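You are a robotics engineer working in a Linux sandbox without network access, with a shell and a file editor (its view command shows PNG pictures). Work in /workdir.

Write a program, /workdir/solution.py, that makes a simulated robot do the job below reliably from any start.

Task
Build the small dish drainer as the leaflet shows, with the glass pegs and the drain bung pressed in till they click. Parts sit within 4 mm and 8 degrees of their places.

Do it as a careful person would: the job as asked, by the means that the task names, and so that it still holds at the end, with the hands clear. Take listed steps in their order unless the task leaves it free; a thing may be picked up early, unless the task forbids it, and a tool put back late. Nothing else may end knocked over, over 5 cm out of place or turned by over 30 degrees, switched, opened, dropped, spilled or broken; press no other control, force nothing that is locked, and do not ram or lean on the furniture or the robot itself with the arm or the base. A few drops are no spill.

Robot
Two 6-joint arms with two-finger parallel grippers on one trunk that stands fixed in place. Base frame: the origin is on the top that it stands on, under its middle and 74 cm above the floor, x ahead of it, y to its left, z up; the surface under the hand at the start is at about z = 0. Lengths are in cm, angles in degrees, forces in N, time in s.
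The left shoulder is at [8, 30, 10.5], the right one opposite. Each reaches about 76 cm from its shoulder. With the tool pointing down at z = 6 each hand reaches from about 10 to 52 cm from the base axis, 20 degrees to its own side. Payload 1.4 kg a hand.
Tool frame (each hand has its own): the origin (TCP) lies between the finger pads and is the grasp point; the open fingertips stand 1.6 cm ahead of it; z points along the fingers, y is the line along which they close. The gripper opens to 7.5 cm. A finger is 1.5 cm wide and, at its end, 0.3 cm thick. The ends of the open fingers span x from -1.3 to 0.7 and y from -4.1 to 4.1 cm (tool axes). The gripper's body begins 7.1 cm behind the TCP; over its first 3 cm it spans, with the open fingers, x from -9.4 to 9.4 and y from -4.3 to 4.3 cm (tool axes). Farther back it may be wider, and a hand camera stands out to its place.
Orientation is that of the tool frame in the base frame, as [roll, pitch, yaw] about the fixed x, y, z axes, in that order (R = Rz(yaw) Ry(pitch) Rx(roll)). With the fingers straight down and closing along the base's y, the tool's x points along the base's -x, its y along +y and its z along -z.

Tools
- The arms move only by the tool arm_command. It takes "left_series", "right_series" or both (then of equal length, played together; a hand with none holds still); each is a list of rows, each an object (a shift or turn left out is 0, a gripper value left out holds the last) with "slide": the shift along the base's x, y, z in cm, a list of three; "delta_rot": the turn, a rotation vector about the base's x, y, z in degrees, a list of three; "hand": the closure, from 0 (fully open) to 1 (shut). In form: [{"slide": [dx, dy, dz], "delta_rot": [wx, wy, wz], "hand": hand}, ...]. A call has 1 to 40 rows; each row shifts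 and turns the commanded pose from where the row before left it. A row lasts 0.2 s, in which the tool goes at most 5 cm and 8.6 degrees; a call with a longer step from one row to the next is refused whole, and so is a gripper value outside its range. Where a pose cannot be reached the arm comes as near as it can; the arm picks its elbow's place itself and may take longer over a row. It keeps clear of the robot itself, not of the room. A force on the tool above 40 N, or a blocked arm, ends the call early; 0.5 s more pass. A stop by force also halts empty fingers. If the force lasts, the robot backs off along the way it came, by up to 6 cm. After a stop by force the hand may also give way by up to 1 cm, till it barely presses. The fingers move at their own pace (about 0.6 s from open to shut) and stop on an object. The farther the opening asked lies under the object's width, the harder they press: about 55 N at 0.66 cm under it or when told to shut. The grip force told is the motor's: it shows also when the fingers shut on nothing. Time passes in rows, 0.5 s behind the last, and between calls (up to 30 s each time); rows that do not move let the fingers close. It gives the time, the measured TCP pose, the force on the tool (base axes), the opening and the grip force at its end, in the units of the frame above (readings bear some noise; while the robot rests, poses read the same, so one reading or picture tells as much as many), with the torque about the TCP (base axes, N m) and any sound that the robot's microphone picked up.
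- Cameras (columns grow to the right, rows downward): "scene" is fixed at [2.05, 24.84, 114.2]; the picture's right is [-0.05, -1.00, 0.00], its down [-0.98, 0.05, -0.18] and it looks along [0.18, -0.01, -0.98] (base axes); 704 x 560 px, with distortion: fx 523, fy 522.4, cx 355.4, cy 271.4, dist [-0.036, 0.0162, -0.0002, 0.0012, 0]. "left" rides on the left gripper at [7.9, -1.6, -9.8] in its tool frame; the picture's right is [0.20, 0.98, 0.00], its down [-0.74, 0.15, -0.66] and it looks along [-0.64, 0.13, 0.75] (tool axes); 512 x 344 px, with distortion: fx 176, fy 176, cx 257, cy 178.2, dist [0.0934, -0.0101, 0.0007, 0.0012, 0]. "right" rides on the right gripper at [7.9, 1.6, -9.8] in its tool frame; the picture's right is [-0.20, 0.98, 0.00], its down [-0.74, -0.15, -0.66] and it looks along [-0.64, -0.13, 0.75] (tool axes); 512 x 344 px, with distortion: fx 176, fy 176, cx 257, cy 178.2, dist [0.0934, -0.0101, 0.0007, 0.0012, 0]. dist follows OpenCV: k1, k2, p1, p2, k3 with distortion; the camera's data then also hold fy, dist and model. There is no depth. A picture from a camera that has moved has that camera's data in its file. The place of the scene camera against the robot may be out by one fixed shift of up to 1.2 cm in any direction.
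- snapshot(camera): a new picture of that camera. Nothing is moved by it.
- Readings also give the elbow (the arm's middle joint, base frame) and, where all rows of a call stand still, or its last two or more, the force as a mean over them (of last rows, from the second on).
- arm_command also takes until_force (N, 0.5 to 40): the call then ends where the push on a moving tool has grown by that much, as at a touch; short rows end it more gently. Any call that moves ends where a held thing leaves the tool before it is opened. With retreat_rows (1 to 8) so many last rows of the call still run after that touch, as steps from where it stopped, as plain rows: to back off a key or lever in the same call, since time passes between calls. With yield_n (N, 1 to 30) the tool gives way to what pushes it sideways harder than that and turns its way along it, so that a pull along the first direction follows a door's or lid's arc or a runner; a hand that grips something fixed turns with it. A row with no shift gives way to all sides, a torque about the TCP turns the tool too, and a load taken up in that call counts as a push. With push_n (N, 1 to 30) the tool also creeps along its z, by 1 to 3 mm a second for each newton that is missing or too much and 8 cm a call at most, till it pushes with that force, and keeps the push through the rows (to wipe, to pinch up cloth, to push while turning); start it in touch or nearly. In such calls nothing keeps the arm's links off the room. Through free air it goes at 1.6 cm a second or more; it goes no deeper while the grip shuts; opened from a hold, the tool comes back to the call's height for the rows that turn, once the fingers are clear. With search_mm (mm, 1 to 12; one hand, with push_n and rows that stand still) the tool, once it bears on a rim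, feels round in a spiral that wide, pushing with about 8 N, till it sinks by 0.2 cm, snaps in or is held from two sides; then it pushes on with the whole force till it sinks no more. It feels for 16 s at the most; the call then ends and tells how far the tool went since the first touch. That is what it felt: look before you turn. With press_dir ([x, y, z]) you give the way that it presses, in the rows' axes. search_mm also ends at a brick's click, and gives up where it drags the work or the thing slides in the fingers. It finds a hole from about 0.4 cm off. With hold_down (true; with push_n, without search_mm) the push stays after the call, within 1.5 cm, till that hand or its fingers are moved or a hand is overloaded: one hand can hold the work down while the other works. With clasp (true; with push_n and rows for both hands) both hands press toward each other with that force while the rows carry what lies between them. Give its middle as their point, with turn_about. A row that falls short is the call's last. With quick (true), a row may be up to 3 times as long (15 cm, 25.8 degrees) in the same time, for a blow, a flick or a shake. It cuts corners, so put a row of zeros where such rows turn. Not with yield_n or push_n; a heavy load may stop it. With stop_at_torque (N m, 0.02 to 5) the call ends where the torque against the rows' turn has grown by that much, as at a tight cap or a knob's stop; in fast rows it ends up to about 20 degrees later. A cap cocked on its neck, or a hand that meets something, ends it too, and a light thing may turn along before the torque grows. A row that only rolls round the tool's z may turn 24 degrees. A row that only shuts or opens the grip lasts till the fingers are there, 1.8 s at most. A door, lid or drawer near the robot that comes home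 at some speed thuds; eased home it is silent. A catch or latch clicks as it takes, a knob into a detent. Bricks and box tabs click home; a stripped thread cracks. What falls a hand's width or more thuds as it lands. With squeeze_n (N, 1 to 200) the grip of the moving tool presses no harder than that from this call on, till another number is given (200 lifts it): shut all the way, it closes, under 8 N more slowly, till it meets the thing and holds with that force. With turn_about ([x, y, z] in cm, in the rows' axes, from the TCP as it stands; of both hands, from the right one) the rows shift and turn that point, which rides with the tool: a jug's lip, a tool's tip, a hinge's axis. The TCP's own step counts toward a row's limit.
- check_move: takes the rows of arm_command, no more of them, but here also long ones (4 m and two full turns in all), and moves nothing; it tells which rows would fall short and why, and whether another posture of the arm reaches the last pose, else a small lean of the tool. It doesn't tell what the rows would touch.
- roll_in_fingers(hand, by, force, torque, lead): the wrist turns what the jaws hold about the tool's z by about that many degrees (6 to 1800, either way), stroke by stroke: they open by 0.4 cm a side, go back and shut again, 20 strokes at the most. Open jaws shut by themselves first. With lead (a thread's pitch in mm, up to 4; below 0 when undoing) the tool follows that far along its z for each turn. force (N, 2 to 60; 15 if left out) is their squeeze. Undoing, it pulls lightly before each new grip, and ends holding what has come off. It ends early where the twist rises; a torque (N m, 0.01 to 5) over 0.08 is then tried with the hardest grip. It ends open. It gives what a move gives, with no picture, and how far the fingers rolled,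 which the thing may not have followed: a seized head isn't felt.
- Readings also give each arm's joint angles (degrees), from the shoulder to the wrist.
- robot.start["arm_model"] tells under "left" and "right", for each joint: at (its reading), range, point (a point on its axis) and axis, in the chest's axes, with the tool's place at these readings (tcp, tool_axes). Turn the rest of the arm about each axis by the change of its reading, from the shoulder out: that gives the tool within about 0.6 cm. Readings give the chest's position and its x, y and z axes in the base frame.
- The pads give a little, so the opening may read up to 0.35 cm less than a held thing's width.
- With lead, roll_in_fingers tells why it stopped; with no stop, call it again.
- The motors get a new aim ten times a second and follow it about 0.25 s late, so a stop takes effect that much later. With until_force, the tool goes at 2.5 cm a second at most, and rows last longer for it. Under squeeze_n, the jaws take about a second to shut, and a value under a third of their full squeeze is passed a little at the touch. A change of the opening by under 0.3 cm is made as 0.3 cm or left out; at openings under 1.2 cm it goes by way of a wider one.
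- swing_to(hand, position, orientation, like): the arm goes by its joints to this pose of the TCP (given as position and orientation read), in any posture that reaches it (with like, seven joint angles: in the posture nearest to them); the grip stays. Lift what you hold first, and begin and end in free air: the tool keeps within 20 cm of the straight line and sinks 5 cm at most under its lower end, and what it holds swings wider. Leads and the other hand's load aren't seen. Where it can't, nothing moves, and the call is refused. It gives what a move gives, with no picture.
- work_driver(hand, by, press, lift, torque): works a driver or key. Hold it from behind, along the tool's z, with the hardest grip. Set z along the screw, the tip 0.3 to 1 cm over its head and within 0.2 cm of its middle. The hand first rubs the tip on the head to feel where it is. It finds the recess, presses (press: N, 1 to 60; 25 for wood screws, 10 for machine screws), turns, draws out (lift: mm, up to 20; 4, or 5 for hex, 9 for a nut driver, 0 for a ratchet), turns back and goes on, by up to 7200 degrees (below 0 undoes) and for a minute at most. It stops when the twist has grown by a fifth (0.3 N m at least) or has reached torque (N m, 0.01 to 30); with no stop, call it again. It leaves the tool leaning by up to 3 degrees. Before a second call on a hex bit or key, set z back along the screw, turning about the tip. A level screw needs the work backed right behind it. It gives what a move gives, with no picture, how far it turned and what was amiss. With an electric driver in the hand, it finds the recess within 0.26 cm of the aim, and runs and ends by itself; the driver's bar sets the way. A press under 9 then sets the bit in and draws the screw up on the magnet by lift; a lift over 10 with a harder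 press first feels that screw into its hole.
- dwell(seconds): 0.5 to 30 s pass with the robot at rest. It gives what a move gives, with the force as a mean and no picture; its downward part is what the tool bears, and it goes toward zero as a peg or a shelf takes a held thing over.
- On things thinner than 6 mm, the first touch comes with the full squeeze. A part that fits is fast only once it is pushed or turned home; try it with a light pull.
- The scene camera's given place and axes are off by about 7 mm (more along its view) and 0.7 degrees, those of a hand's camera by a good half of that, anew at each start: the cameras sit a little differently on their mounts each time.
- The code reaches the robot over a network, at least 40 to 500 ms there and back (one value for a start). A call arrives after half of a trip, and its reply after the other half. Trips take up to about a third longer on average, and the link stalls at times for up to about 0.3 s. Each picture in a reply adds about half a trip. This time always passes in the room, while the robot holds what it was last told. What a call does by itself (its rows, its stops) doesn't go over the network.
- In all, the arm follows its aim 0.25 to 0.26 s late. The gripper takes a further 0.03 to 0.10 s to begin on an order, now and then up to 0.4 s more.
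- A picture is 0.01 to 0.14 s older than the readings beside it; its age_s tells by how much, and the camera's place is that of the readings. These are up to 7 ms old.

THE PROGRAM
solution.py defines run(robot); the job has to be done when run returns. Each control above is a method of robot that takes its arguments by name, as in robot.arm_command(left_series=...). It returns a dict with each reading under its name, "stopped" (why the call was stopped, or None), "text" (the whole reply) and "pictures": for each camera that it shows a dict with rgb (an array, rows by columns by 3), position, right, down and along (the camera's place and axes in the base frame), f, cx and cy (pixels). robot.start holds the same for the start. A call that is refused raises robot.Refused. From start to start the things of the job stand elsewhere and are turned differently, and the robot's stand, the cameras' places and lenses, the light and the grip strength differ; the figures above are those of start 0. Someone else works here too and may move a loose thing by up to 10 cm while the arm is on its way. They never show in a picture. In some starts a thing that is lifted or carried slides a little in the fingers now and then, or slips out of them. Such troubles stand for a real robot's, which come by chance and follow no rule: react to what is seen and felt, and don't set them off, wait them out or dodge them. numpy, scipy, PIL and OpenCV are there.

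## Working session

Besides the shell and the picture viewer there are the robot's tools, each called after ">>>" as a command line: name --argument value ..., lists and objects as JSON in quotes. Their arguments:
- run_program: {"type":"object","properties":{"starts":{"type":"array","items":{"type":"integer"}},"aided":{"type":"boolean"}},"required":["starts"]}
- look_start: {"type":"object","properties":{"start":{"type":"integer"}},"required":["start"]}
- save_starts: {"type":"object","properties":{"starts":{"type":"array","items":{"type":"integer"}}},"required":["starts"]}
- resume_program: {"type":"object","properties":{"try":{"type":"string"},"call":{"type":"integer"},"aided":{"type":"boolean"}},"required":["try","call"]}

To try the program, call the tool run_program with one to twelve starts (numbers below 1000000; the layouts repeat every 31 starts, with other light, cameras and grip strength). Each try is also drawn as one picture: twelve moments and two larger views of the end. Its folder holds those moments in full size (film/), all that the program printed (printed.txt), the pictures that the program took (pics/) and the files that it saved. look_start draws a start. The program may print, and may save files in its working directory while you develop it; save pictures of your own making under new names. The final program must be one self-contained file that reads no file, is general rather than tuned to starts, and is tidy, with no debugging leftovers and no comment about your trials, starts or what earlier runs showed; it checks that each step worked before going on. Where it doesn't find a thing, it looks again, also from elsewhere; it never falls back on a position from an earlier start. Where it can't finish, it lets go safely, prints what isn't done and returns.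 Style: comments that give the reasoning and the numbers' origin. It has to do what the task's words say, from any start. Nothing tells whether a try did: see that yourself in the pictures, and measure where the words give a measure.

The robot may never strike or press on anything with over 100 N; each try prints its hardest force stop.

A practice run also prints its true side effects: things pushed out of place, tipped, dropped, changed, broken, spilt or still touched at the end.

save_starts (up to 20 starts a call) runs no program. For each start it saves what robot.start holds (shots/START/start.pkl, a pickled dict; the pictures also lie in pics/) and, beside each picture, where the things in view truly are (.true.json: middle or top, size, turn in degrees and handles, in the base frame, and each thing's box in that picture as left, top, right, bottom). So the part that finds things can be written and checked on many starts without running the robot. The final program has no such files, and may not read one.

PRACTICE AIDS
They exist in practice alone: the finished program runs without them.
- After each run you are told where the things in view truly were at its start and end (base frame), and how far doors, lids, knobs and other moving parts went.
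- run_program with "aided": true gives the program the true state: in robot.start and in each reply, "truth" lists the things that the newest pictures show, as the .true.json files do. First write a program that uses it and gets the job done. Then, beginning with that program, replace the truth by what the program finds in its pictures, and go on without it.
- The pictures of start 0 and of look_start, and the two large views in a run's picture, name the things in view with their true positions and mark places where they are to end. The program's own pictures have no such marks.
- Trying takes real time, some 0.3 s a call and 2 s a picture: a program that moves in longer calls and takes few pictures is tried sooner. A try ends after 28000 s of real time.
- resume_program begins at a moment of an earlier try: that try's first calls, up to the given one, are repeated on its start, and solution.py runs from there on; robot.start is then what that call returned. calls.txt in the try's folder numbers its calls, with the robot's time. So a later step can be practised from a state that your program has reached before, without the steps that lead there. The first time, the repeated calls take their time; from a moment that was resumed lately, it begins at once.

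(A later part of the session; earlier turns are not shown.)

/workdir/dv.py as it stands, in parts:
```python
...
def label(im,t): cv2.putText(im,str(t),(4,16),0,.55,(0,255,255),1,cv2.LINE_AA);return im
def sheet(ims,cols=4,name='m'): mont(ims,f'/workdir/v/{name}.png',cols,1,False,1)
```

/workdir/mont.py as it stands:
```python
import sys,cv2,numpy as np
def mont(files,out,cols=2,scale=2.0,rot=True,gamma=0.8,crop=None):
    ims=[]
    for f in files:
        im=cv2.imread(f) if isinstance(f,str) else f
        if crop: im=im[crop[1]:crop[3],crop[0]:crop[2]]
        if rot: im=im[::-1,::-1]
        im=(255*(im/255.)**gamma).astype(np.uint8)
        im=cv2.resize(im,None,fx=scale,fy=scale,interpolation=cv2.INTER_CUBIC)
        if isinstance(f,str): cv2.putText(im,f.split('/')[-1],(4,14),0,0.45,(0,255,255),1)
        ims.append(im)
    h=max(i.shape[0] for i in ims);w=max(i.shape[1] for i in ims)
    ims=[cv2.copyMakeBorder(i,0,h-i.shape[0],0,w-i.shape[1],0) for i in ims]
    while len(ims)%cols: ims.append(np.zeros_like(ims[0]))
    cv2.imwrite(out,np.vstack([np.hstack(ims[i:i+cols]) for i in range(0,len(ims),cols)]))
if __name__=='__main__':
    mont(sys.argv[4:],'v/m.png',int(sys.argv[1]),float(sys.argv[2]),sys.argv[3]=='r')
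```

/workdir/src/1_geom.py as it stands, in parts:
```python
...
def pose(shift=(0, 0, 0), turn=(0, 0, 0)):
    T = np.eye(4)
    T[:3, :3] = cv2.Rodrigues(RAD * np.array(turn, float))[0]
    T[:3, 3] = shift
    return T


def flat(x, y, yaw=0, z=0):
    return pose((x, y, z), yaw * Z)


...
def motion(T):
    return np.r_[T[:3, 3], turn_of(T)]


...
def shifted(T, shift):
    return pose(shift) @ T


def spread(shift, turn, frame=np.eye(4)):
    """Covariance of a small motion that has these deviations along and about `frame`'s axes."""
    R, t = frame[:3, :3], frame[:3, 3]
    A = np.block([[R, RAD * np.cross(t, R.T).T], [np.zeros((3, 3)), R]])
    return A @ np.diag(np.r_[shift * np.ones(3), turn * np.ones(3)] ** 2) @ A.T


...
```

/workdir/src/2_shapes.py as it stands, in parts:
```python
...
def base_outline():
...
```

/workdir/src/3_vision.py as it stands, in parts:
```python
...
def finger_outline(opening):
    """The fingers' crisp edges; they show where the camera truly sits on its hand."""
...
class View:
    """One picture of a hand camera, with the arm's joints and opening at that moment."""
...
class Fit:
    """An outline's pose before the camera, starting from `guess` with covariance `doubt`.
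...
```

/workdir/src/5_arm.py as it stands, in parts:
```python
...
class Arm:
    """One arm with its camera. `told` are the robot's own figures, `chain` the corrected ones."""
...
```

>>> run_program --starts '[1,0,5,16,17,19,26,23,12,20]' --aided true

```text
start 1: the program ran to its end; ended at 54 s after 24 calls; force stops 0; side effects: none; picture: runs/009_start1/film.png
truly, at the start (base frame, cm): drainer base middle [26.7, 31.4, 1.2], turned -91.0 degrees; drainer rail middle [42.9, 47.7, 0.9], turned -88.0 degrees; drainer rail middle [44.8, 12.3, 0.9], turned -92.0 degrees; plate hoop middle [12.7, 63.9, 5.1], turned -5.0 degrees; plate hoop middle [16.1, 63.6, 5.1], turned -5.0 degrees; plate hoop middle [19.5, 63.3, 5.1], turned -5.0 degrees; plate hoop middle [22.8, 63.0, 5.1], turned -5.0 degrees; plate hoop middle [26.2, 62.8, 5.1], turned -5.0 degrees; plate hoop middle [29.6, 62.5, 5.1], turned -5.0 degrees; plate hoop middle [33.0, 62.2, 5.1], turned -5.0 degrees; cutlery cup middle [19.4, 4.5, 4.3], turned -87.0 degrees; cup divider middle [25.8, -5.5, 5.7], turned -83.0 degrees; glass peg middle [32.9, 6.3, 5.6], turned -90.0 degrees; glass peg middle [38.5, 6.3, 5.6], turned -90.0 degrees; glass peg middle [32.9, 0.7, 5.6], turned -90.0 degrees; glass peg middle [38.5, 0.7, 5.6], turned -90.0 degrees
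truly, at the end (base frame, cm): drainer base middle [26.7, 31.4, 1.2], turned -91.0 degrees; drainer rail middle [42.9, 47.7, 0.9], turned -88.0 degrees; drainer rail middle [44.8, 12.3, 0.9], turned -92.0 degrees; plate hoop middle [12.7, 63.9, 5.1], turned -5.0 degrees; plate hoop middle [16.1, 63.6, 5.1], turned -5.0 degrees; plate hoop middle [19.5, 63.3, 5.1], turned -5.0 degrees; plate hoop middle [22.8, 63.0, 5.1], turned -5.0 degrees; plate hoop middle [26.2, 62.8, 5.1], turned -5.0 degrees; plate hoop middle [29.6, 62.5, 5.1], turned -5.0 degrees; plate hoop middle [33.0, 62.2, 5.1], turned -5.0 degrees; cutlery cup middle [19.4, 4.5, 4.3], turned -87.0 degrees; cup divider middle [25.8, -5.5, 5.7], turned -83.0 degrees; glass peg middle [32.9, 6.3, 5.6], turned -90.0 degrees; glass peg middle [38.5, 6.3, 5.6], turned -90.0 degrees; glass peg middle [32.9, 0.7, 5.6], turned -90.0 degrees; glass peg middle [38.5, 0.7, 5.6], turned -90.0 degrees

start 0: the program ran to its end; ended at 45 s after 24 calls; force stops 0; side effects: none; picture: runs/009_start0/film.png
truly, at the start (base frame, cm): drainer base middle [27.6, 30.6, 1.2], turned -89.0 degrees; drainer rail middle [44.0, 48.0, 0.9], turned -90.0 degrees; drainer rail middle [44.0, 17.0, 0.9], turned -90.0 degrees; plate hoop middle [18.6, 64.1, 5.1], turned 10.0 degrees; plate hoop middle [21.9, 64.6, 5.1], turned 10.0 degrees; plate hoop middle [25.3, 65.2, 5.1], turned 10.0 degrees; plate hoop middle [28.6, 65.8, 5.1], turned 10.0 degrees; plate hoop middle [32.0, 66.4, 5.1], turned 10.0 degrees; plate hoop middle [35.3, 67.0, 5.1], turned 10.0 degrees; plate hoop middle [38.7, 67.6, 5.1], turned 10.0 degrees; cutlery cup middle [23.1, 4.7, 4.3], turned -87.0 degrees; cup divider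 middle [24.5, -6.0, 5.7], turned -69.0 degrees; glass peg middle [33.7, 6.1, 5.6], turned -96.0 degrees; glass peg middle [39.3, 5.5, 5.6], turned -96.0 degrees; glass peg middle [33.2, 0.5, 5.6], turned -96.0 degrees; glass peg middle [38.8, 0.0, 5.6], turned -96.0 degrees
truly, at the end (base frame, cm): drainer base middle [27.6, 30.6, 1.2], turned -89.0 degrees; drainer rail middle [44.0, 48.0, 0.9], turned -90.0 degrees; drainer rail middle [44.0, 17.0, 0.9], turned -90.0 degrees; plate hoop middle [18.6, 64.1, 5.1], turned 10.0 degrees; plate hoop middle [21.9, 64.6, 5.1], turned 10.0 degrees; plate hoop middle [25.3, 65.2, 5.1], turned 10.0 degrees; plate hoop middle [28.6, 65.8, 5.1], turned 10.0 degrees; plate hoop middle [32.0, 66.4, 5.1], turned 10.0 degrees; plate hoop middle [35.3, 67.0, 5.1], turned 10.0 degrees; plate hoop middle [38.7, 67.6, 5.1], turned 10.0 degrees; cutlery cup middle [23.1, 4.7, 4.3], turned -87.0 degrees; cup divider middle [24.5, -6.0, 5.7], turned -69.0 degrees; glass peg middle [33.7, 6.1, 5.6], turned -96.0 degrees; glass peg middle [39.3, 5.5, 5.6], turned -96.0 degrees; glass peg middle [33.2, 0.5, 5.6], turned -96.0 degrees; glass peg middle [38.8, 0.0, 5.6], turned -96.0 degrees

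start 5: the program ran to its end; ended at 62 s after 24 calls; force stops 0; side effects: none; picture: runs/009_start5/film.png
truly, at the start (base frame, cm): drainer base middle [30.5, 38.0, 1.2], turned -101.0 degrees; drainer rail middle [49.0, 53.1, 0.9], turned -90.0 degrees; drainer rail middle [49.0, 22.0, 0.9], turned -90.0 degrees; plate hoop middle [11.1, 67.7, 5.1], turned 3.0 degrees; plate hoop middle [14.5, 67.9, 5.1], turned 3.0 degrees; plate hoop middle [17.9, 68.0, 5.1], turned 3.0 degrees; plate hoop middle [28.1, 68.5, 5.1], turned 3.0 degrees; plate hoop middle [31.5, 68.7, 5.1], turned 3.0 degrees; cutlery cup middle [22.2, 10.6, 4.3], turned -81.0 degrees; cup divider middle [29.0, 0.1, 5.7], turned -100.0 degrees; glass peg middle [36.9, 8.5, 5.6], turned -69.0 degrees; glass peg middle [42.1, 10.5, 5.6], turned -69.0 degrees; glass peg middle [38.9, 3.3, 5.6], turned -69.0 degrees; glass peg middle [44.1, 5.3, 5.6], turned -69.0 degrees; drain bung middle [11.3, 13.2, 1.3], turned -58.0 degrees; white filter cartridge middle [38.5, -20.5, 4.0], turned -90.0 degrees
truly, at the end (base frame, cm): drainer base middle [30.5, 38.0, 1.2], turned -101.0 degrees; drainer rail middle [49.0, 53.1, 0.9], turned -90.0 degrees; drainer rail middle [49.0, 22.0, 0.9], turned -90.0 degrees; plate hoop middle [28.1, 68.5, 5.1], turned 3.0 degrees; plate hoop middle [31.5, 68.7, 5.1], turned 3.0 degrees; cutlery cup middle [22.2, 10.6, 4.3], turned -81.0 degrees; cup divider middle [29.0, 0.1, 5.7], turned -100.0 degrees; glass peg middle [36.9, 8.5, 5.6], turned -69.0 degrees; glass peg middle [42.1, 10.5, 5.6], turned -69.0 degrees; glass peg middle [38.9, 3.3, 5.6], turned -69.0 degrees; glass peg middle [44.1, 5.3, 5.6], turned -69.0 degrees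; drain bung middle [11.3, 13.2, 1.3], turned -58.0 degrees; white filter cartridge middle [38.5, -20.5, 4.0], turned -90.0 degrees; black filter cartridge middle [47.5, -20.5, 4.0], turned -90.0 degrees; green filter cartridge middle [29.5, -20.5, 4.0], turned -90.0 degrees; filter base middle [36.0, -45.0, 3.0], turned -90.0 degrees

start 16: the program ran to its end; ended at 47 s after 24 calls; force stops 0; side effects: none; picture: runs/009_start16/film.png
truly, at the start (base frame, cm): drainer base middle [27.4, 7.6, 1.2], turned -91.0 degrees; drainer rail middle [49.0, 23.0, 0.9], turned -90.0 degrees; drainer rail middle [47.3, -6.5, 0.9], turned -88.0 degrees; plate hoop middle [24.0, 37.2, 5.1], turned 8.0 degrees; plate hoop middle [27.3, 37.7, 5.1], turned 8.0 degrees; plate hoop middle [30.7, 38.2, 5.1], turned 8.0 degrees; plate hoop middle [34.1, 38.7, 5.1], turned 8.0 degrees; plate hoop middle [37.4, 39.2, 5.1], turned 8.0 degrees; plate hoop middle [40.8, 39.7, 5.1], turned 8.0 degrees; plate hoop middle [44.2, 40.1, 5.1], turned 8.0 degrees; cutlery cup middle [22.6, -19.8, 4.3], turned -88.0 degrees; cup divider middle [32.8, -32.4, 5.7], turned -90.0 degrees; glass peg middle [36.0, -16.6, 5.6], turned -89.0 degrees; glass peg middle [41.6, -16.5, 5.6], turned -89.0 degrees; glass peg middle [36.1, -22.2, 5.6], turned -89.0 degrees; glass peg middle [41.7, -22.1, 5.6], turned -89.0 degrees
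truly, at the end (base frame, cm): drainer base middle [27.4, 7.6, 1.2], turned -91.0 degrees; drainer rail middle [49.0, 23.0, 0.9], turned -90.0 degrees; drainer rail middle [47.3, -6.5, 0.9], turned -88.0 degrees; plate hoop middle [24.0, 37.2, 5.1], turned 8.0 degrees; plate hoop middle [27.3, 37.7, 5.1], turned 8.0 degrees; plate hoop middle [30.7, 38.2, 5.1], turned 8.0 degrees; plate hoop middle [34.1, 38.7, 5.1], turned 8.0 degrees; plate hoop middle [37.4, 39.2, 5.1], turned 8.0 degrees; plate hoop middle [40.8, 39.7, 5.1], turned 8.0 degrees; plate hoop middle [44.2, 40.1, 5.1], turned 8.0 degrees; cutlery cup middle [22.6, -19.8, 4.3], turned -88.0 degrees; cup divider middle [32.8, -32.4, 5.7], turned -90.0 degrees; glass peg middle [36.0, -16.6, 5.6], turned -89.0 degrees; glass peg middle [41.6, -16.5, 5.6], turned -89.0 degrees; glass peg middle [36.1, -22.2, 5.6], turned -89.0 degrees; glass peg middle [41.7, -22.1, 5.6], turned -89.0 degrees

start 17: the program ran to its end; ended at 45 s after 24 calls; force stops 0; side effects: none; picture: runs/009_start17/film.png
truly, at the start (base frame, cm): drainer base middle [27.1, 32.7, 1.2], turned -94.0 degrees; drainer rail middle [43.2, 47.3, 0.9], turned -89.0 degrees; drainer rail middle [45.9, 17.3, 0.9], turned -91.0 degrees; plate hoop middle [6.2, 61.5, 5.1], turned 12.0 degrees; plate hoop middle [9.5, 62.2, 5.1], turned 12.0 degrees; plate hoop middle [12.9, 62.9, 5.1], turned 12.0 degrees; plate hoop middle [16.2, 63.6, 5.1], turned 12.0 degrees; plate hoop middle [19.5, 64.2, 5.1], turned 12.0 degrees; plate hoop middle [22.9, 64.9, 5.1], turned 12.0 degrees; plate hoop middle [26.2, 65.6, 5.1], turned 12.0 degrees; cutlery cup middle [19.6, 5.1, 4.3], turned -81.0 degrees; cup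 divider middle [24.1, -5.9, 5.7], turned -105.0 degrees; glass peg middle [32.9, 5.7, 5.6], turned -106.0 degrees; glass peg middle [38.3, 4.2, 5.6], turned -106.0 degrees; glass peg middle [31.4, 0.4, 5.6], turned -106.0 degrees; glass peg middle [36.8, -1.2, 5.6], turned -106.0 degrees
truly, at the end (base frame, cm): drainer base middle [27.1, 32.7, 1.2], turned -94.0 degrees; drainer rail middle [43.2, 47.3, 0.9], turned -89.0 degrees; drainer rail middle [45.9, 17.3, 0.9], turned -91.0 degrees; plate hoop middle [6.2, 61.5, 5.1], turned 12.0 degrees; plate hoop middle [9.5, 62.2, 5.1], turned 12.0 degrees; plate hoop middle [12.9, 62.9, 5.1], turned 12.0 degrees; plate hoop middle [19.5, 64.2, 5.1], turned 12.0 degrees; plate hoop middle [22.9, 64.9, 5.1], turned 12.0 degrees; plate hoop middle [26.2, 65.6, 5.1], turned 12.0 degrees; cutlery cup middle [19.6, 5.1, 4.3], turned -81.0 degrees; cup divider middle [24.1, -5.9, 5.7], turned -105.0 degrees; glass peg middle [32.9, 5.7, 5.6], turned -106.0 degrees; glass peg middle [38.3, 4.2, 5.6], turned -106.0 degrees; glass peg middle [31.4, 0.4, 5.6], turned -106.0 degrees; glass peg middle [36.8, -1.2, 5.6], turned -106.0 degrees; drain bung middle [9.2, 3.9, 1.3], turned -107.0 degrees

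start 19: the program ran to its end; ended at 47 s after 24 calls; force stops 0; side effects: none; picture: runs/009_start19/film.png
truly, at the start (base frame, cm): drainer base middle [27.4, 33.4, 1.2], turned -93.0 degrees; drainer rail middle [44.0, 48.0, 0.9], turned -90.0 degrees; drainer rail middle [44.2, 19.0, 0.9], turned -90.0 degrees; plate hoop middle [11.3, 64.6, 5.1], turned 9.0 degrees; plate hoop middle [14.6, 65.1, 5.1], turned 9.0 degrees; plate hoop middle [18.0, 65.7, 5.1], turned 9.0 degrees; plate hoop middle [21.3, 66.2, 5.1], turned 9.0 degrees; plate hoop middle [24.7, 66.8, 5.1], turned 9.0 degrees; plate hoop middle [28.1, 67.3, 5.1], turned 9.0 degrees; plate hoop middle [31.4, 67.9, 5.1], turned 9.0 degrees; cutlery cup middle [23.6, 4.7, 4.3], turned -86.0 degrees; cup divider middle [26.0, -7.1, 5.7], turned -80.0 degrees; glass peg middle [33.8, 6.2, 5.6], turned -97.0 degrees; glass peg middle [39.4, 5.5, 5.6], turned -97.0 degrees; glass peg middle [33.1, 0.6, 5.6], turned -97.0 degrees; glass peg middle [38.7, -0.1, 5.6], turned -97.0 degrees
truly, at the end (base frame, cm): drainer base middle [27.4, 33.4, 1.2], turned -93.0 degrees; drainer rail middle [44.0, 48.0, 0.9], turned -90.0 degrees; drainer rail middle [44.2, 19.0, 0.9], turned -90.0 degrees; plate hoop middle [11.3, 64.6, 5.1], turned 9.0 degrees; plate hoop middle [14.6, 65.1, 5.1], turned 9.0 degrees; plate hoop middle [18.0, 65.7, 5.1], turned 9.0 degrees; plate hoop middle [21.3, 66.2, 5.1], turned 9.0 degrees; plate hoop middle [24.7, 66.8, 5.1], turned 9.0 degrees; plate hoop middle [28.1, 67.3, 5.1], turned 9.0 degrees; plate hoop middle [31.4, 67.9, 5.1], turned 9.0 degrees; cutlery cup middle [23.6, 4.7, 4.3], turned -86.0 degrees; cup divider middle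 [26.0, -7.1, 5.7], turned -80.0 degrees; glass peg middle [33.8, 6.2, 5.6], turned -97.0 degrees; glass peg middle [39.4, 5.5, 5.6], turned -97.0 degrees; glass peg middle [33.1, 0.6, 5.6], turned -97.0 degrees; glass peg middle [38.7, -0.1, 5.6], turned -97.0 degrees

start 26: the program ran to its end; ended at 48 s after 24 calls; force stops 0; side effects: none; picture: runs/009_start26/film.png
truly, at the start (base frame, cm): drainer base middle [27.6, 11.5, 1.2], turned -92.0 degrees; drainer rail middle [43.6, 26.8, 0.9], turned -92.0 degrees; drainer rail middle [43.7, -2.7, 0.9], turned -93.0 degrees; plate hoop middle [12.0, 47.9, 5.1], turned -16.0 degrees; plate hoop middle [15.3, 46.9, 5.1], turned -16.0 degrees; plate hoop middle [18.5, 45.9, 5.1], turned -16.0 degrees; plate hoop middle [21.8, 45.0, 5.1], turned -16.0 degrees; plate hoop middle [25.0, 44.0, 5.1], turned -16.0 degrees; plate hoop middle [28.3, 43.1, 5.1], turned -16.0 degrees; plate hoop middle [31.6, 42.1, 5.1], turned -16.0 degrees; cutlery cup middle [18.4, -15.9, 4.3], turned -91.0 degrees; cup divider middle [23.5, -25.2, 5.7], turned -82.0 degrees; glass peg middle [31.0, -13.8, 5.6], turned -91.0 degrees; glass peg middle [36.6, -13.9, 5.6], turned -91.0 degrees; glass peg middle [30.9, -19.4, 5.6], turned -91.0 degrees; glass peg middle [36.5, -19.5, 5.6], turned -91.0 degrees
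truly, at the end (base frame, cm): drainer base middle [27.6, 11.5, 1.2], turned -92.0 degrees; drainer rail middle [43.6, 26.8, 0.9], turned -92.0 degrees; drainer rail middle [43.7, -2.7, 0.9], turned -93.0 degrees; plate hoop middle [12.0, 47.9, 5.1], turned -16.0 degrees; plate hoop middle [15.3, 46.9, 5.1], turned -16.0 degrees; plate hoop middle [18.5, 45.9, 5.1], turned -16.0 degrees; plate hoop middle [21.8, 45.0, 5.1], turned -16.0 degrees; plate hoop middle [25.0, 44.0, 5.1], turned -16.0 degrees; plate hoop middle [28.3, 43.1, 5.1], turned -16.0 degrees; plate hoop middle [31.6, 42.1, 5.1], turned -16.0 degrees; cutlery cup middle [18.4, -15.9, 4.3], turned -91.0 degrees; cup divider middle [23.5, -25.2, 5.7], turned -82.0 degrees; glass peg middle [31.0, -13.8, 5.6], turned -91.0 degrees; glass peg middle [36.6, -13.9, 5.6], turned -91.0 degrees; glass peg middle [30.9, -19.4, 5.6], turned -91.0 degrees; glass peg middle [36.5, -19.5, 5.6], turned -91.0 degrees

start 23: the program ran to its end; ended at 52 s after 24 calls; force stops 0; side effects: none; picture: runs/009_start23/film.png
truly, at the start (base frame, cm): drainer base middle [27.3, 32.4, 1.2], turned -94.0 degrees; drainer rail middle [44.1, 50.3, 0.9], turned -93.0 degrees; drainer rail middle [44.7, 15.3, 0.9], turned -91.0 degrees; plate hoop middle [8.8, 64.4, 5.1], turned -7.0 degrees; plate hoop middle [12.2, 64.0, 5.1], turned -7.0 degrees; plate hoop middle [15.6, 63.5, 5.1], turned -7.0 degrees; plate hoop middle [18.9, 63.1, 5.1], turned -7.0 degrees; plate hoop middle [22.3, 62.7, 5.1], turned -7.0 degrees; plate hoop middle [25.7, 62.3, 5.1], turned -7.0 degrees; cutlery cup middle [12.9, 4.6, 4.3], turned -90.0 degrees; cup divider middle [35.0, -7.4, 5.7], turned -65.0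 degrees; glass peg middle [31.2, 6.8, 5.6], turned -85.0 degrees; glass peg middle [36.8, 7.3, 5.6], turned -85.0 degrees; glass peg middle [31.7, 1.2, 5.6], turned -85.0 degrees; glass peg middle [37.3, 1.7, 5.6], turned -85.0 degrees; drain bung middle [18.0, -6.7, 1.3], turned -117.0 degrees
truly, at the end (base frame, cm): drainer base middle [27.3, 32.4, 1.2], turned -94.0 degrees; drainer rail middle [44.7, 15.3, 0.9], turned -91.0 degrees; plate hoop middle [8.8, 64.4, 5.1], turned -7.0 degrees; plate hoop middle [12.2, 64.0, 5.1], turned -7.0 degrees; plate hoop middle [15.6, 63.5, 5.1], turned -7.0 degrees; cutlery cup middle [12.9, 4.6, 4.3], turned -90.0 degrees; cup divider middle [35.0, -7.4, 5.7], turned -65.0 degrees; glass peg middle [31.2, 6.8, 5.6], turned -85.0 degrees; glass peg middle [36.8, 7.3, 5.6], turned -85.0 degrees; glass peg middle [31.7, 1.2, 5.6], turned -85.0 degrees; glass peg middle [37.3, 1.7, 5.6], turned -85.0 degrees; drain bung middle [18.0, -6.7, 1.3], turned -117.0 degrees; black filter cartridge middle [42.5, -25.5, 4.0], turned -90.0 degrees; white filter cartridge middle [33.5, -25.5, 4.0], turned -90.0 degrees; filter housing middle [42.5, -16.5, 6.0], turned -90.0 degrees; filter housing middle [33.5, -16.5, 6.0], turned -90.0 degrees

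start 12: the program ran to its end; ended at 46 s after 24 calls; force stops 0; side effects: none; picture: runs/009_start12/film.png
truly, at the start (base frame, cm): drainer base middle [26.8, 27.1, 1.2], turned -95.0 degrees; drainer rail middle [44.8, 45.1, 0.9], turned -90.0 degrees; drainer rail middle [44.0, 12.0, 0.9], turned -90.0 degrees; plate hoop middle [19.3, 60.7, 5.1], turned -3.0 degrees; plate hoop middle [22.7, 60.6, 5.1], turned -3.0 degrees; plate hoop middle [26.0, 60.4, 5.1], turned -3.0 degrees; plate hoop middle [29.4, 60.3, 5.1], turned -3.0 degrees; plate hoop middle [32.8, 60.1, 5.1], turned -3.0 degrees; plate hoop middle [36.2, 59.9, 5.1], turned -3.0 degrees; plate hoop middle [39.6, 59.8, 5.1], turned -3.0 degrees; cutlery cup middle [17.8, 1.2, 4.3], turned -90.0 degrees; cup divider middle [24.8, -6.7, 5.7], turned -86.0 degrees; glass peg middle [31.4, -3.1, 5.6], turned -59.0 degrees; glass peg middle [36.2, -0.2, 5.6], turned -59.0 degrees; glass peg middle [34.3, -7.9, 5.6], turned -59.0 degrees; glass peg middle [39.0, -5.0, 5.6], turned -59.0 degrees
truly, at the end (base frame, cm): drainer base middle [26.8, 27.1, 1.2], turned -95.0 degrees; drainer rail middle [44.8, 45.1, 0.9], turned -90.0 degrees; drainer rail middle [44.0, 12.0, 0.9], turned -90.0 degrees; plate hoop middle [19.3, 60.7, 5.1], turned -3.0 degrees; plate hoop middle [22.7, 60.6, 5.1], turned -3.0 degrees; plate hoop middle [26.0, 60.4, 5.1], turned -3.0 degrees; plate hoop middle [29.4, 60.3, 5.1], turned -3.0 degrees; plate hoop middle [32.8, 60.1, 5.1], turned -3.0 degrees; plate hoop middle [36.2, 59.9, 5.1], turned -3.0 degrees; plate hoop middle [39.6, 59.8, 5.1], turned -3.0 degrees; cutlery cup middle [17.8, 1.2, 4.3], turned -90.0 degrees; cup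 divider middle [24.8, -6.7, 5.7], turned -86.0 degrees; glass peg middle [31.4, -3.1, 5.6], turned -59.0 degrees; glass peg middle [36.2, -0.2, 5.6], turned -59.0 degrees; glass peg middle [34.3, -7.9, 5.6], turned -59.0 degrees; glass peg middle [39.0, -5.0, 5.6], turned -59.0 degrees

start 20: the program ran to its end; ended at 50 s after 24 calls; force stops 0; side effects: none; picture: runs/009_start20/film.png
truly, at the start (base frame, cm): drainer base middle [25.8, 31.7, 1.2], turned -89.0 degrees; drainer rail middle [43.1, 53.8, 0.9], turned -91.0 degrees; drainer rail middle [43.6, 13.3, 0.9], turned -93.0 degrees; plate hoop middle [16.5, 61.0, 5.1], turned 2.0 degrees; plate hoop middle [19.9, 61.2, 5.1], turned 2.0 degrees; plate hoop middle [23.3, 61.3, 5.1], turned 2.0 degrees; plate hoop middle [26.7, 61.4, 5.1], turned 2.0 degrees; plate hoop middle [33.5, 61.7, 5.1], turned 2.0 degrees; plate hoop middle [36.9, 61.9, 5.1], turned 2.0 degrees; cutlery cup middle [16.9, 6.6, 4.3], turned -95.0 degrees; cup divider middle [23.9, -7.1, 5.7], turned -111.0 degrees; glass peg middle [31.0, 3.1, 5.6], turned -81.0 degrees; glass peg middle [36.6, 4.0, 5.6], turned -81.0 degrees; glass peg middle [31.9, -2.4, 5.6], turned -81.0 degrees; glass peg middle [37.4, -1.5, 5.6], turned -81.0 degrees; drain bung middle [10.4, -4.7, 1.3], turned -66.0 degrees
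truly, at the end (base frame, cm): drainer base middle [25.8, 31.7, 1.2], turned -89.0 degrees; drainer rail middle [43.1, 53.8, 0.9], turned -91.0 degrees; drainer rail middle [43.6, 13.3, 0.9], turned -93.0 degrees; plate hoop middle [23.3, 61.3, 5.1], turned 2.0 degrees; plate hoop middle [26.7, 61.4, 5.1], turned 2.0 degrees; plate hoop middle [30.1, 61.6, 5.1], turned 2.0 degrees; plate hoop middle [33.5, 61.7, 5.1], turned 2.0 degrees; plate hoop middle [36.9, 61.9, 5.1], turned 2.0 degrees; cutlery cup middle [16.9, 6.6, 4.3], turned -95.0 degrees; cup divider middle [23.9, -7.1, 5.7], turned -111.0 degrees; glass peg middle [31.0, 3.1, 5.6], turned -81.0 degrees; glass peg middle [36.6, 4.0, 5.6], turned -81.0 degrees; glass peg middle [31.9, -2.4, 5.6], turned -81.0 degrees; glass peg middle [37.4, -1.5, 5.6], turned -81.0 degrees; drain bung middle [10.4, -4.7, 1.3], turned -66.0 degrees; black filter cartridge middle [42.5, -25.5, 4.0], turned -90.0 degrees
```

```bash
cd /workdir && cat >> dv.py <<'E'
class Fake:
    def __init__(s,start): s.start=start
def load(run,calibrated=False):
    d=pickle.load(open(f'/workdir/runs/{run}/log.pkl','rb'));r=Fake(d['start']);arms={s:Arm(r,s) for s in('left','right')}
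    def view(i,cal=calibrated):
        e=d['log'][i];a=arms[e['side']];a.q=e['q'];a.opening=e['opening']
        if cal: a.chain.offsets=e['offsets'];a.chain.points=e['points'];a.chain.tool=e['tool'];a.mount=e['mount']
        v=View(e['pic'],a);v.e=e;v.raw=e['pic']['rgb'];return v
    return r,arms,view,d['log']
def truth(s):
    import json
    o={}
    for f in glob.glob(f'/workdir/shots/{s%31}/pics/*.true.json'):
        for t in json.load(open(f))['things']:
            if t['centre'] not in [u['centre'] for u in o.get(t['name'],[])]: o.setdefault(t['name'],[]).append(t)
    return o
E
cat > /tmp/a.py <<'E'
from dv import *
r,arms,view,L=load('009_start17')
sheet([label(view(i).raw[:250,:,::-1].copy(),f"{i} {L[i]['tag']}") for i in range(12)],3)
E
PYTHONPATH=. python3 /tmp/a.py
```

```text
Traceback (most recent call last):
  File "/tmp/a.py", line 1, in <module>
    from dv import *
  File "/workdir/dv.py", line 3, in <module>
    import numpy as np,cv2
ModuleNotFoundError: No module named 'cv2'
```

View /workdir/v/m.png

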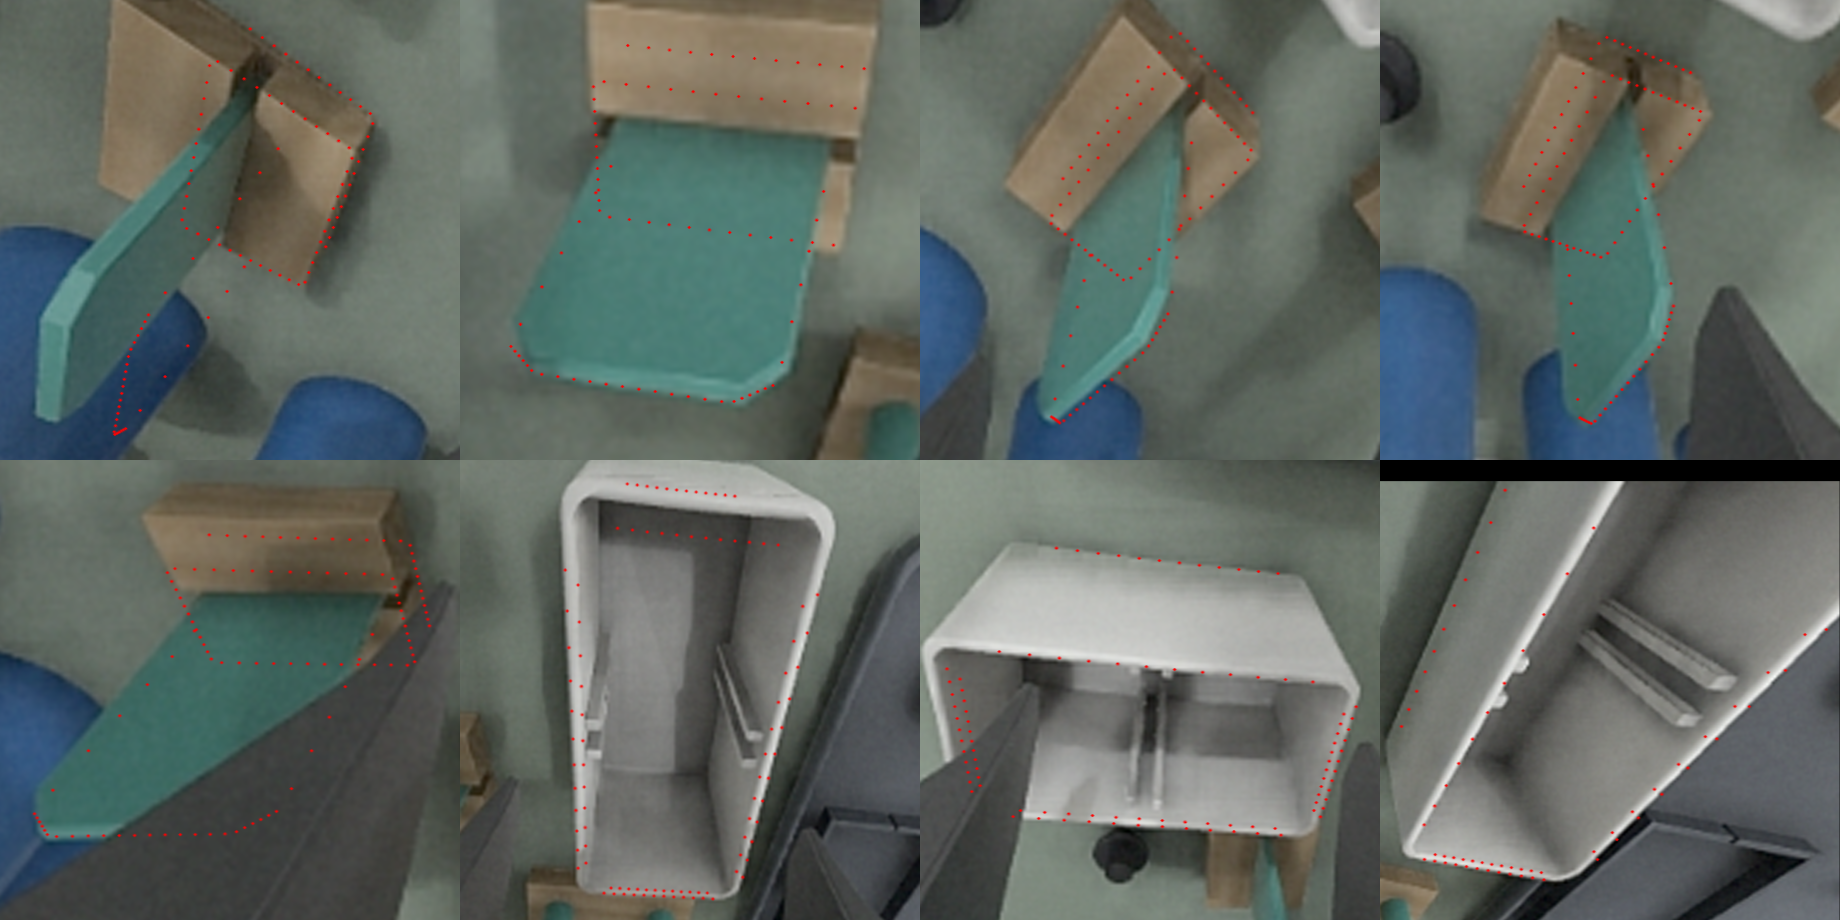

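```bash
cd /workdir && cat > t.sh <<'E'
#!/bin/bash
# runs stdin as a dev script with dv loaded
cd /workdir; rm -f v/m.png; (echo "from dv import *"; cat) > t_.py; python3 t_.py
E
chmod +x t.sh; ./t.sh <<'E'
r,arms,view,L=load('009_start17')
sheet([label(view(i).raw[:250,:,::-1].copy(),f"{i} {L[i]['tag']}") for i in range(12)],3)
E
```

```text
(no output)
```

View /workdir/v/m.png

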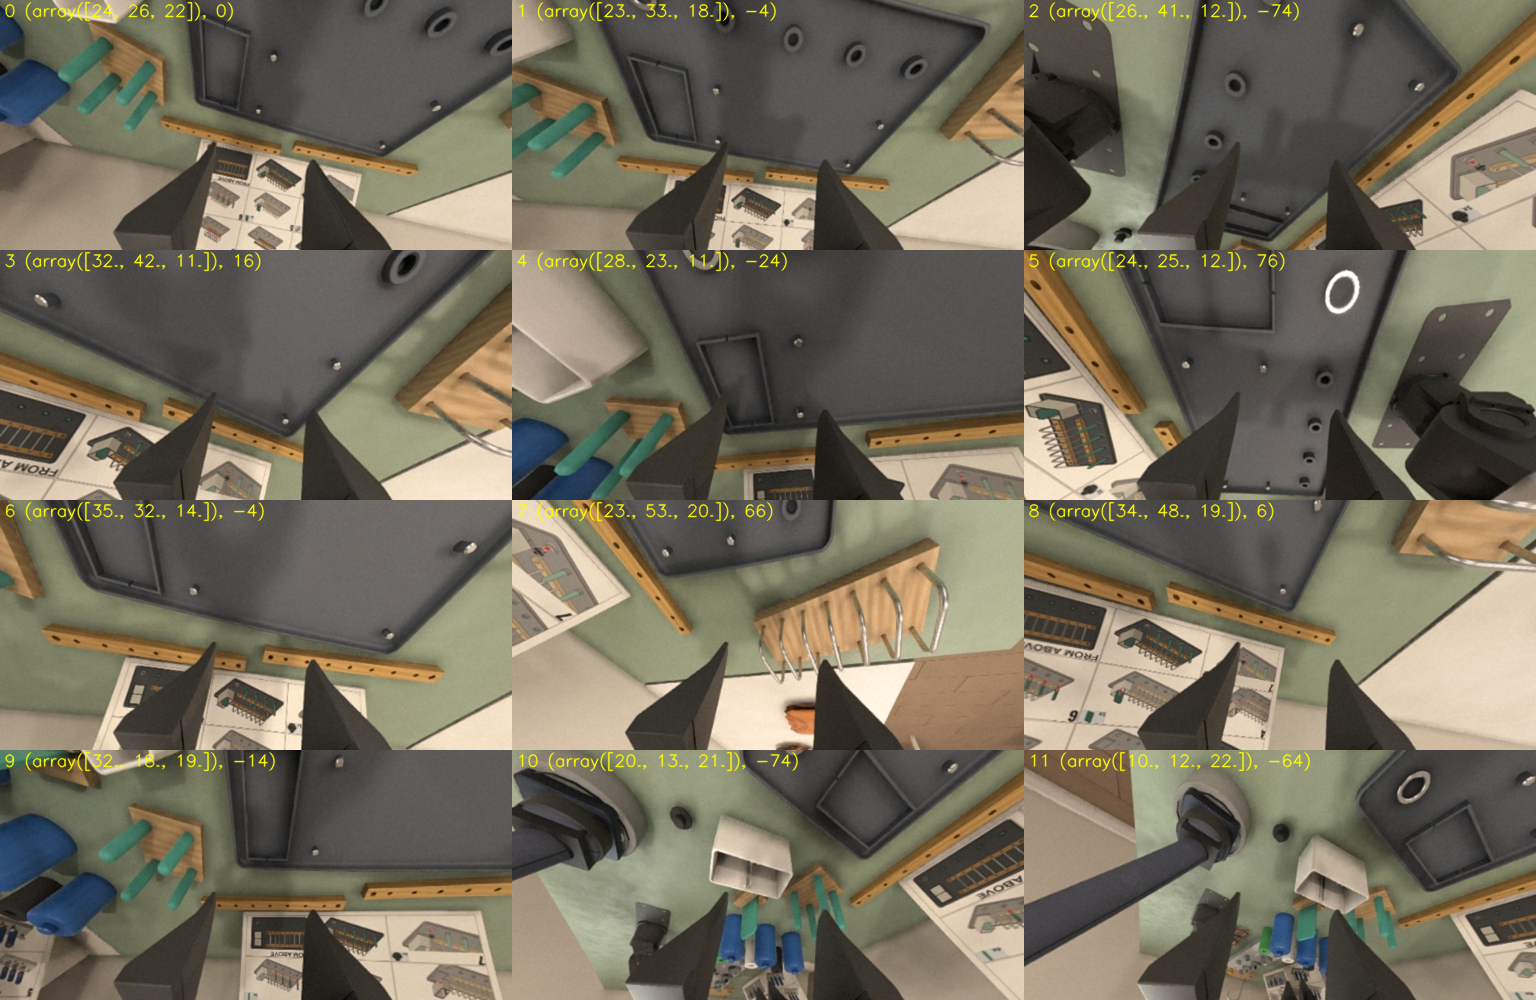

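```bash
cd /workdir && cat > src/6_calib.py <<'E'


# ---------------------------------------------------------------------------------------------
# Calibration: the readings are off by up to 6 degrees, mostly through fixed joint offsets
# ---------------------------------------------------------------------------------------------

WOBBLE = (0.08, 0.25)       # cm and degrees by which a calibrated camera still strays per picture


class Calibration:
    """Joint offsets, camera mount, shoulder place and the tray's pose, from views of the tray.

    The first arm fixes the map, so its shoulder may only shift in height; a second arm shifts
    to agree with the tray as the first one saw it (`tray_known`).
    """

    def __init__(self, arm, tray, tray_known):
        self.arm, self.first_tray, self.sightings = arm, tray, {}
        shoulder, place = ((1.5, 1.5, 0.3), (0.1,) * 3) if tray_known else ((0.01, 0.01, 0.3), (2, 2, 4))
        self.mount_doubt = spread(0.35, 0.35, arm.told_mount)
        self.prior = np.diag(np.r_[[2.5] * 6, [1] * 6, shoulder, place] ** -2)
        self.prior[6:12, 6:12] = inv(self.mount_doubt)
        self.x, self.pull = np.zeros(18), np.zeros(18)
        self.solve()

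    def apply(self, x):
        arm = self.arm
        arm.chain.offsets = x[:6]
        arm.mount = inv(pose(x[6:9], x[9:12])) @ arm.told_mount
        arm.chain.points, arm.chain.tool = arm.told.points + x[12:15], shifted(arm.told.tool, x[12:15])
        self.tray = self.first_tray @ flat(*x[15:])

    def misses(self, sightings):
        """How each sighted pose differs from the predicted one, and the slope of that."""
        def at(x):
            self.apply(x)
            return np.array([motion(inv(self.tray) @ view.camera @ seen) for view, seen in sightings])
        nudged = np.stack([at(self.x + 1e-3 * e) for e in np.eye(18)], -1)
        miss = at(self.x)
        return miss, (nudged - miss[..., None]) / 1e-3

    def solve(self):
        for _ in range(3):
            H, g = self.prior.copy(), self.pull - self.prior @ self.x
            if self.sightings:
                misses = self.misses([(view, fit.pose) for view, fit in self.sightings.items()])
                for fit, miss, J in zip(self.sightings.values(), *misses):
                    W = inv(inv(fit.weight + np.eye(6)) + spread(*WOBBLE, inv(fit.pose)))
                    W = W / max(1, miss @ W @ miss / 15)    # a wrong fit must not drag the rest
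                    H, g = H + J.T @ W @ J, g - J.T @ W @ miss
            self.x = self.x + np.linalg.solve(H, g)
        self.doubt = inv(H)
        self.apply(self.x)

    def add_fingers(self, view):
        hidden, view.hidden = view.hidden, np.zeros_like(view.hidden)
        fit = Fit(view, finger_outline(view.opening), inv(self.arm.told_mount), self.mount_doubt)
        view.hidden = hidden
        if fit.share > 0.6:
            self.prior[6:12, 6:12] += fit.weight
            self.pull[6:12] += fit.weight @ fit.step
            self.solve()

    def add_tray(self, view, outline):
        guess = inv(view.camera) @ self.tray
        J = self.misses([(view, guess)])[1][0]
        fit = Fit(view, outline, guess, J @ self.doubt @ J.T + 2 * spread(*WOBBLE, inv(guess)))
        self.sightings.pop(view, None)
        if fit.share > 0.6 and fit.count > 60:
            self.sightings[view] = fit
        self.solve()
        return fit
E
./t.sh <<'E'
import time
rng=np.random.default_rng(1);C={}
for s in (1,0,5,16,17,19,26,23,12,20):
    r,arms,view,L=load(f'009_start{s}');b=truth(s)['drainer base'][0];B=flat(*b['centre'][:2],b['yaw'])
    t=time.time();c=Calibration(arms['left'],B@flat(*rng.normal(size=3)*[.7,.7,2]),False);V=[view(i) for i in range(12)];O=base_outline()
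    for v in V[:3]:c.add_fingers(v)
    m=c.x[6:12].copy()
    a=[c.add_tray(v,O).share for v in V[1:7]+V[:1]];f=[c.add_tray(v,O) for v in V[:7]]
    print(s,'share',np.array(a),np.array([x.share for x in f]),'%.1fs'%(time.time()-t));print('   off',c.x[:6],'mount',m,c.x[6:12],'z %.2f'%c.x[14],'tray',motion(inv(B)@c.tray)[[0,1,5]])
    C[s]=(c.x,c.tray)
pickle.dump(C,open('cal009.pkl','wb'))
E
```

```text
1 share [0.99 0.97 0.98 0.97 0.98 0.99 1.  ] [1.   0.99 0.97 0.99 0.97 0.98 0.98] 1.0s
   off [ 0.14 -0.33 -0.19  1.3   0.6  -2.02] mount [ 0.57 -0.06 -0.15  0.35  0.12 -0.17] [ 0.57 -0.06 -0.15  0.35  0.16 -0.17] z -0.07 tray [-0.22 -0.36  0.23]
0 share [0.98 0.97 0.94 0.97 0.93 0.97 0.96] [0.96 0.97 0.97 0.95 0.97 0.93 0.98] 1.0s
   off [-0.56 -0.65 -0.39 -3.39  0.67 -2.28] mount [ 0.23  0.23 -0.06 -0.09  0.2   0.07] [ 0.24  0.23 -0.06 -0.1   0.39  0.06] z 0.02 tray [-0.54  1.65  0.13]
5 share [0.97 0.97 0.96 0.95 0.97 0.97 0.97] [0.97 0.97 0.97 0.93 0.95 0.96 0.98] 1.0s
   off [-0.39 -0.28 -0.46  2.58 -1.52 -1.05] mount [ 0.11 -0.06 -0.3  -0.3  -0.02  0.06] [ 0.12 -0.05 -0.3  -0.26  0.05  0.11] z -0.14 tray [ 0.38 -0.79 -0.14]
16 share [0.99 0.99 0.99 0.95 0.98 0.98 0.98] [0.98 0.99 0.99 0.99 0.95 0.98 0.98] 1.0s
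   off [-0.02  0.56 -0.79  1.34  1.    2.14] mount [ 0.06  0.44  0.26  0.15  0.18 -0.06] [ 0.06  0.44  0.26  0.1   0.31 -0.14] z 0.03 tray [-0.1 -0.   0.6]
17 share [0.98 0.98 0.98 0.96 0.99 0.99 0.98] [0.98 0.98 0.98 0.99 0.96 0.99 0.99] 1.0s
   off [-0.26 -0.48 -0.51 -1.75 -2.1  -0.85] mount [0.12 0.47 0.26 0.15 0.25 0.02] [0.13 0.48 0.26 0.24 0.35 0.16] z 0.05 tray [ 0.27  1.   -0.12]
19 share [0.95 0.96 0.94 0.93 0.94 0.96 0.96] [0.96 0.95 0.97 0.96 0.93 0.94 0.97] 1.0s
   off [ 0.33 -0.24 -0.4  -0.26  0.89 -0.47] mount [-0.21 -0.52 -0.71  0.09 -0.26  0.19] [-0.21 -0.52 -0.71  0.15 -0.21  0.3 ] z 0.07 tray [-0.12  0.33 -0.44]
26 share [1.   0.98 1.   0.99 0.99 0.99 0.98] [0.98 1.   0.98 0.97 0.99 0.99 0.99] 1.0s
   off [ 0.16  0.13 -0.87  0.46  1.16 -1.7 ] mount [-0.12 -0.18 -0.12 -0.21 -0.06  0.14] [-0.12 -0.18 -0.12 -0.23  0.01  0.1 ] z -0.02 tray [-0.31  0.29  0.24]
23 share [0.98 0.95 0.98 1.   0.85 0.99 0.94] [0.94 0.97 0.95 0.98 1.   0.85 0.99] 1.0s
   off [-0.6  -0.4  -0.79 -2.17 -1.04 -1.08] mount [-0.52 -0.41 -0.03 -0.13 -0.07  0.18] [-0.52 -0.41 -0.03 -0.12  0.03  0.18] z 0.03 tray [-0.16  1.25  0.63]
12 share [0.96 0.95 0.94 0.97 0.83 0.96 0.96] [0.97 0.97 0.95 0.96 0.98 0.82 0.96] 1.0s
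   off [-0.27 -0.14 -1.   -1.23  2.33  0.02] mount [-0.7   0.18  0.41 -0.22 -0.17  0.07] [-0.69  0.18  0.42 -0.25  0.02  0.  ] z 0.09 tray [-0.75  0.96  0.67]
20 share [0.96 0.96 0.98 0.94 0.81 0.94 0.93] [0.93 0.95 0.96 0.98 0.95 0.81 0.94] 0.9s
   off [-0.   -0.53 -0.4  -1.78  2.02  3.39] mount [ 0.68  0.21 -0.2  -0.19  0.12  0.09] [ 0.69  0.2  -0.19 -0.29  0.36 -0.06] z 0.10 tray [-0.09  0.94  0.8 ]
```

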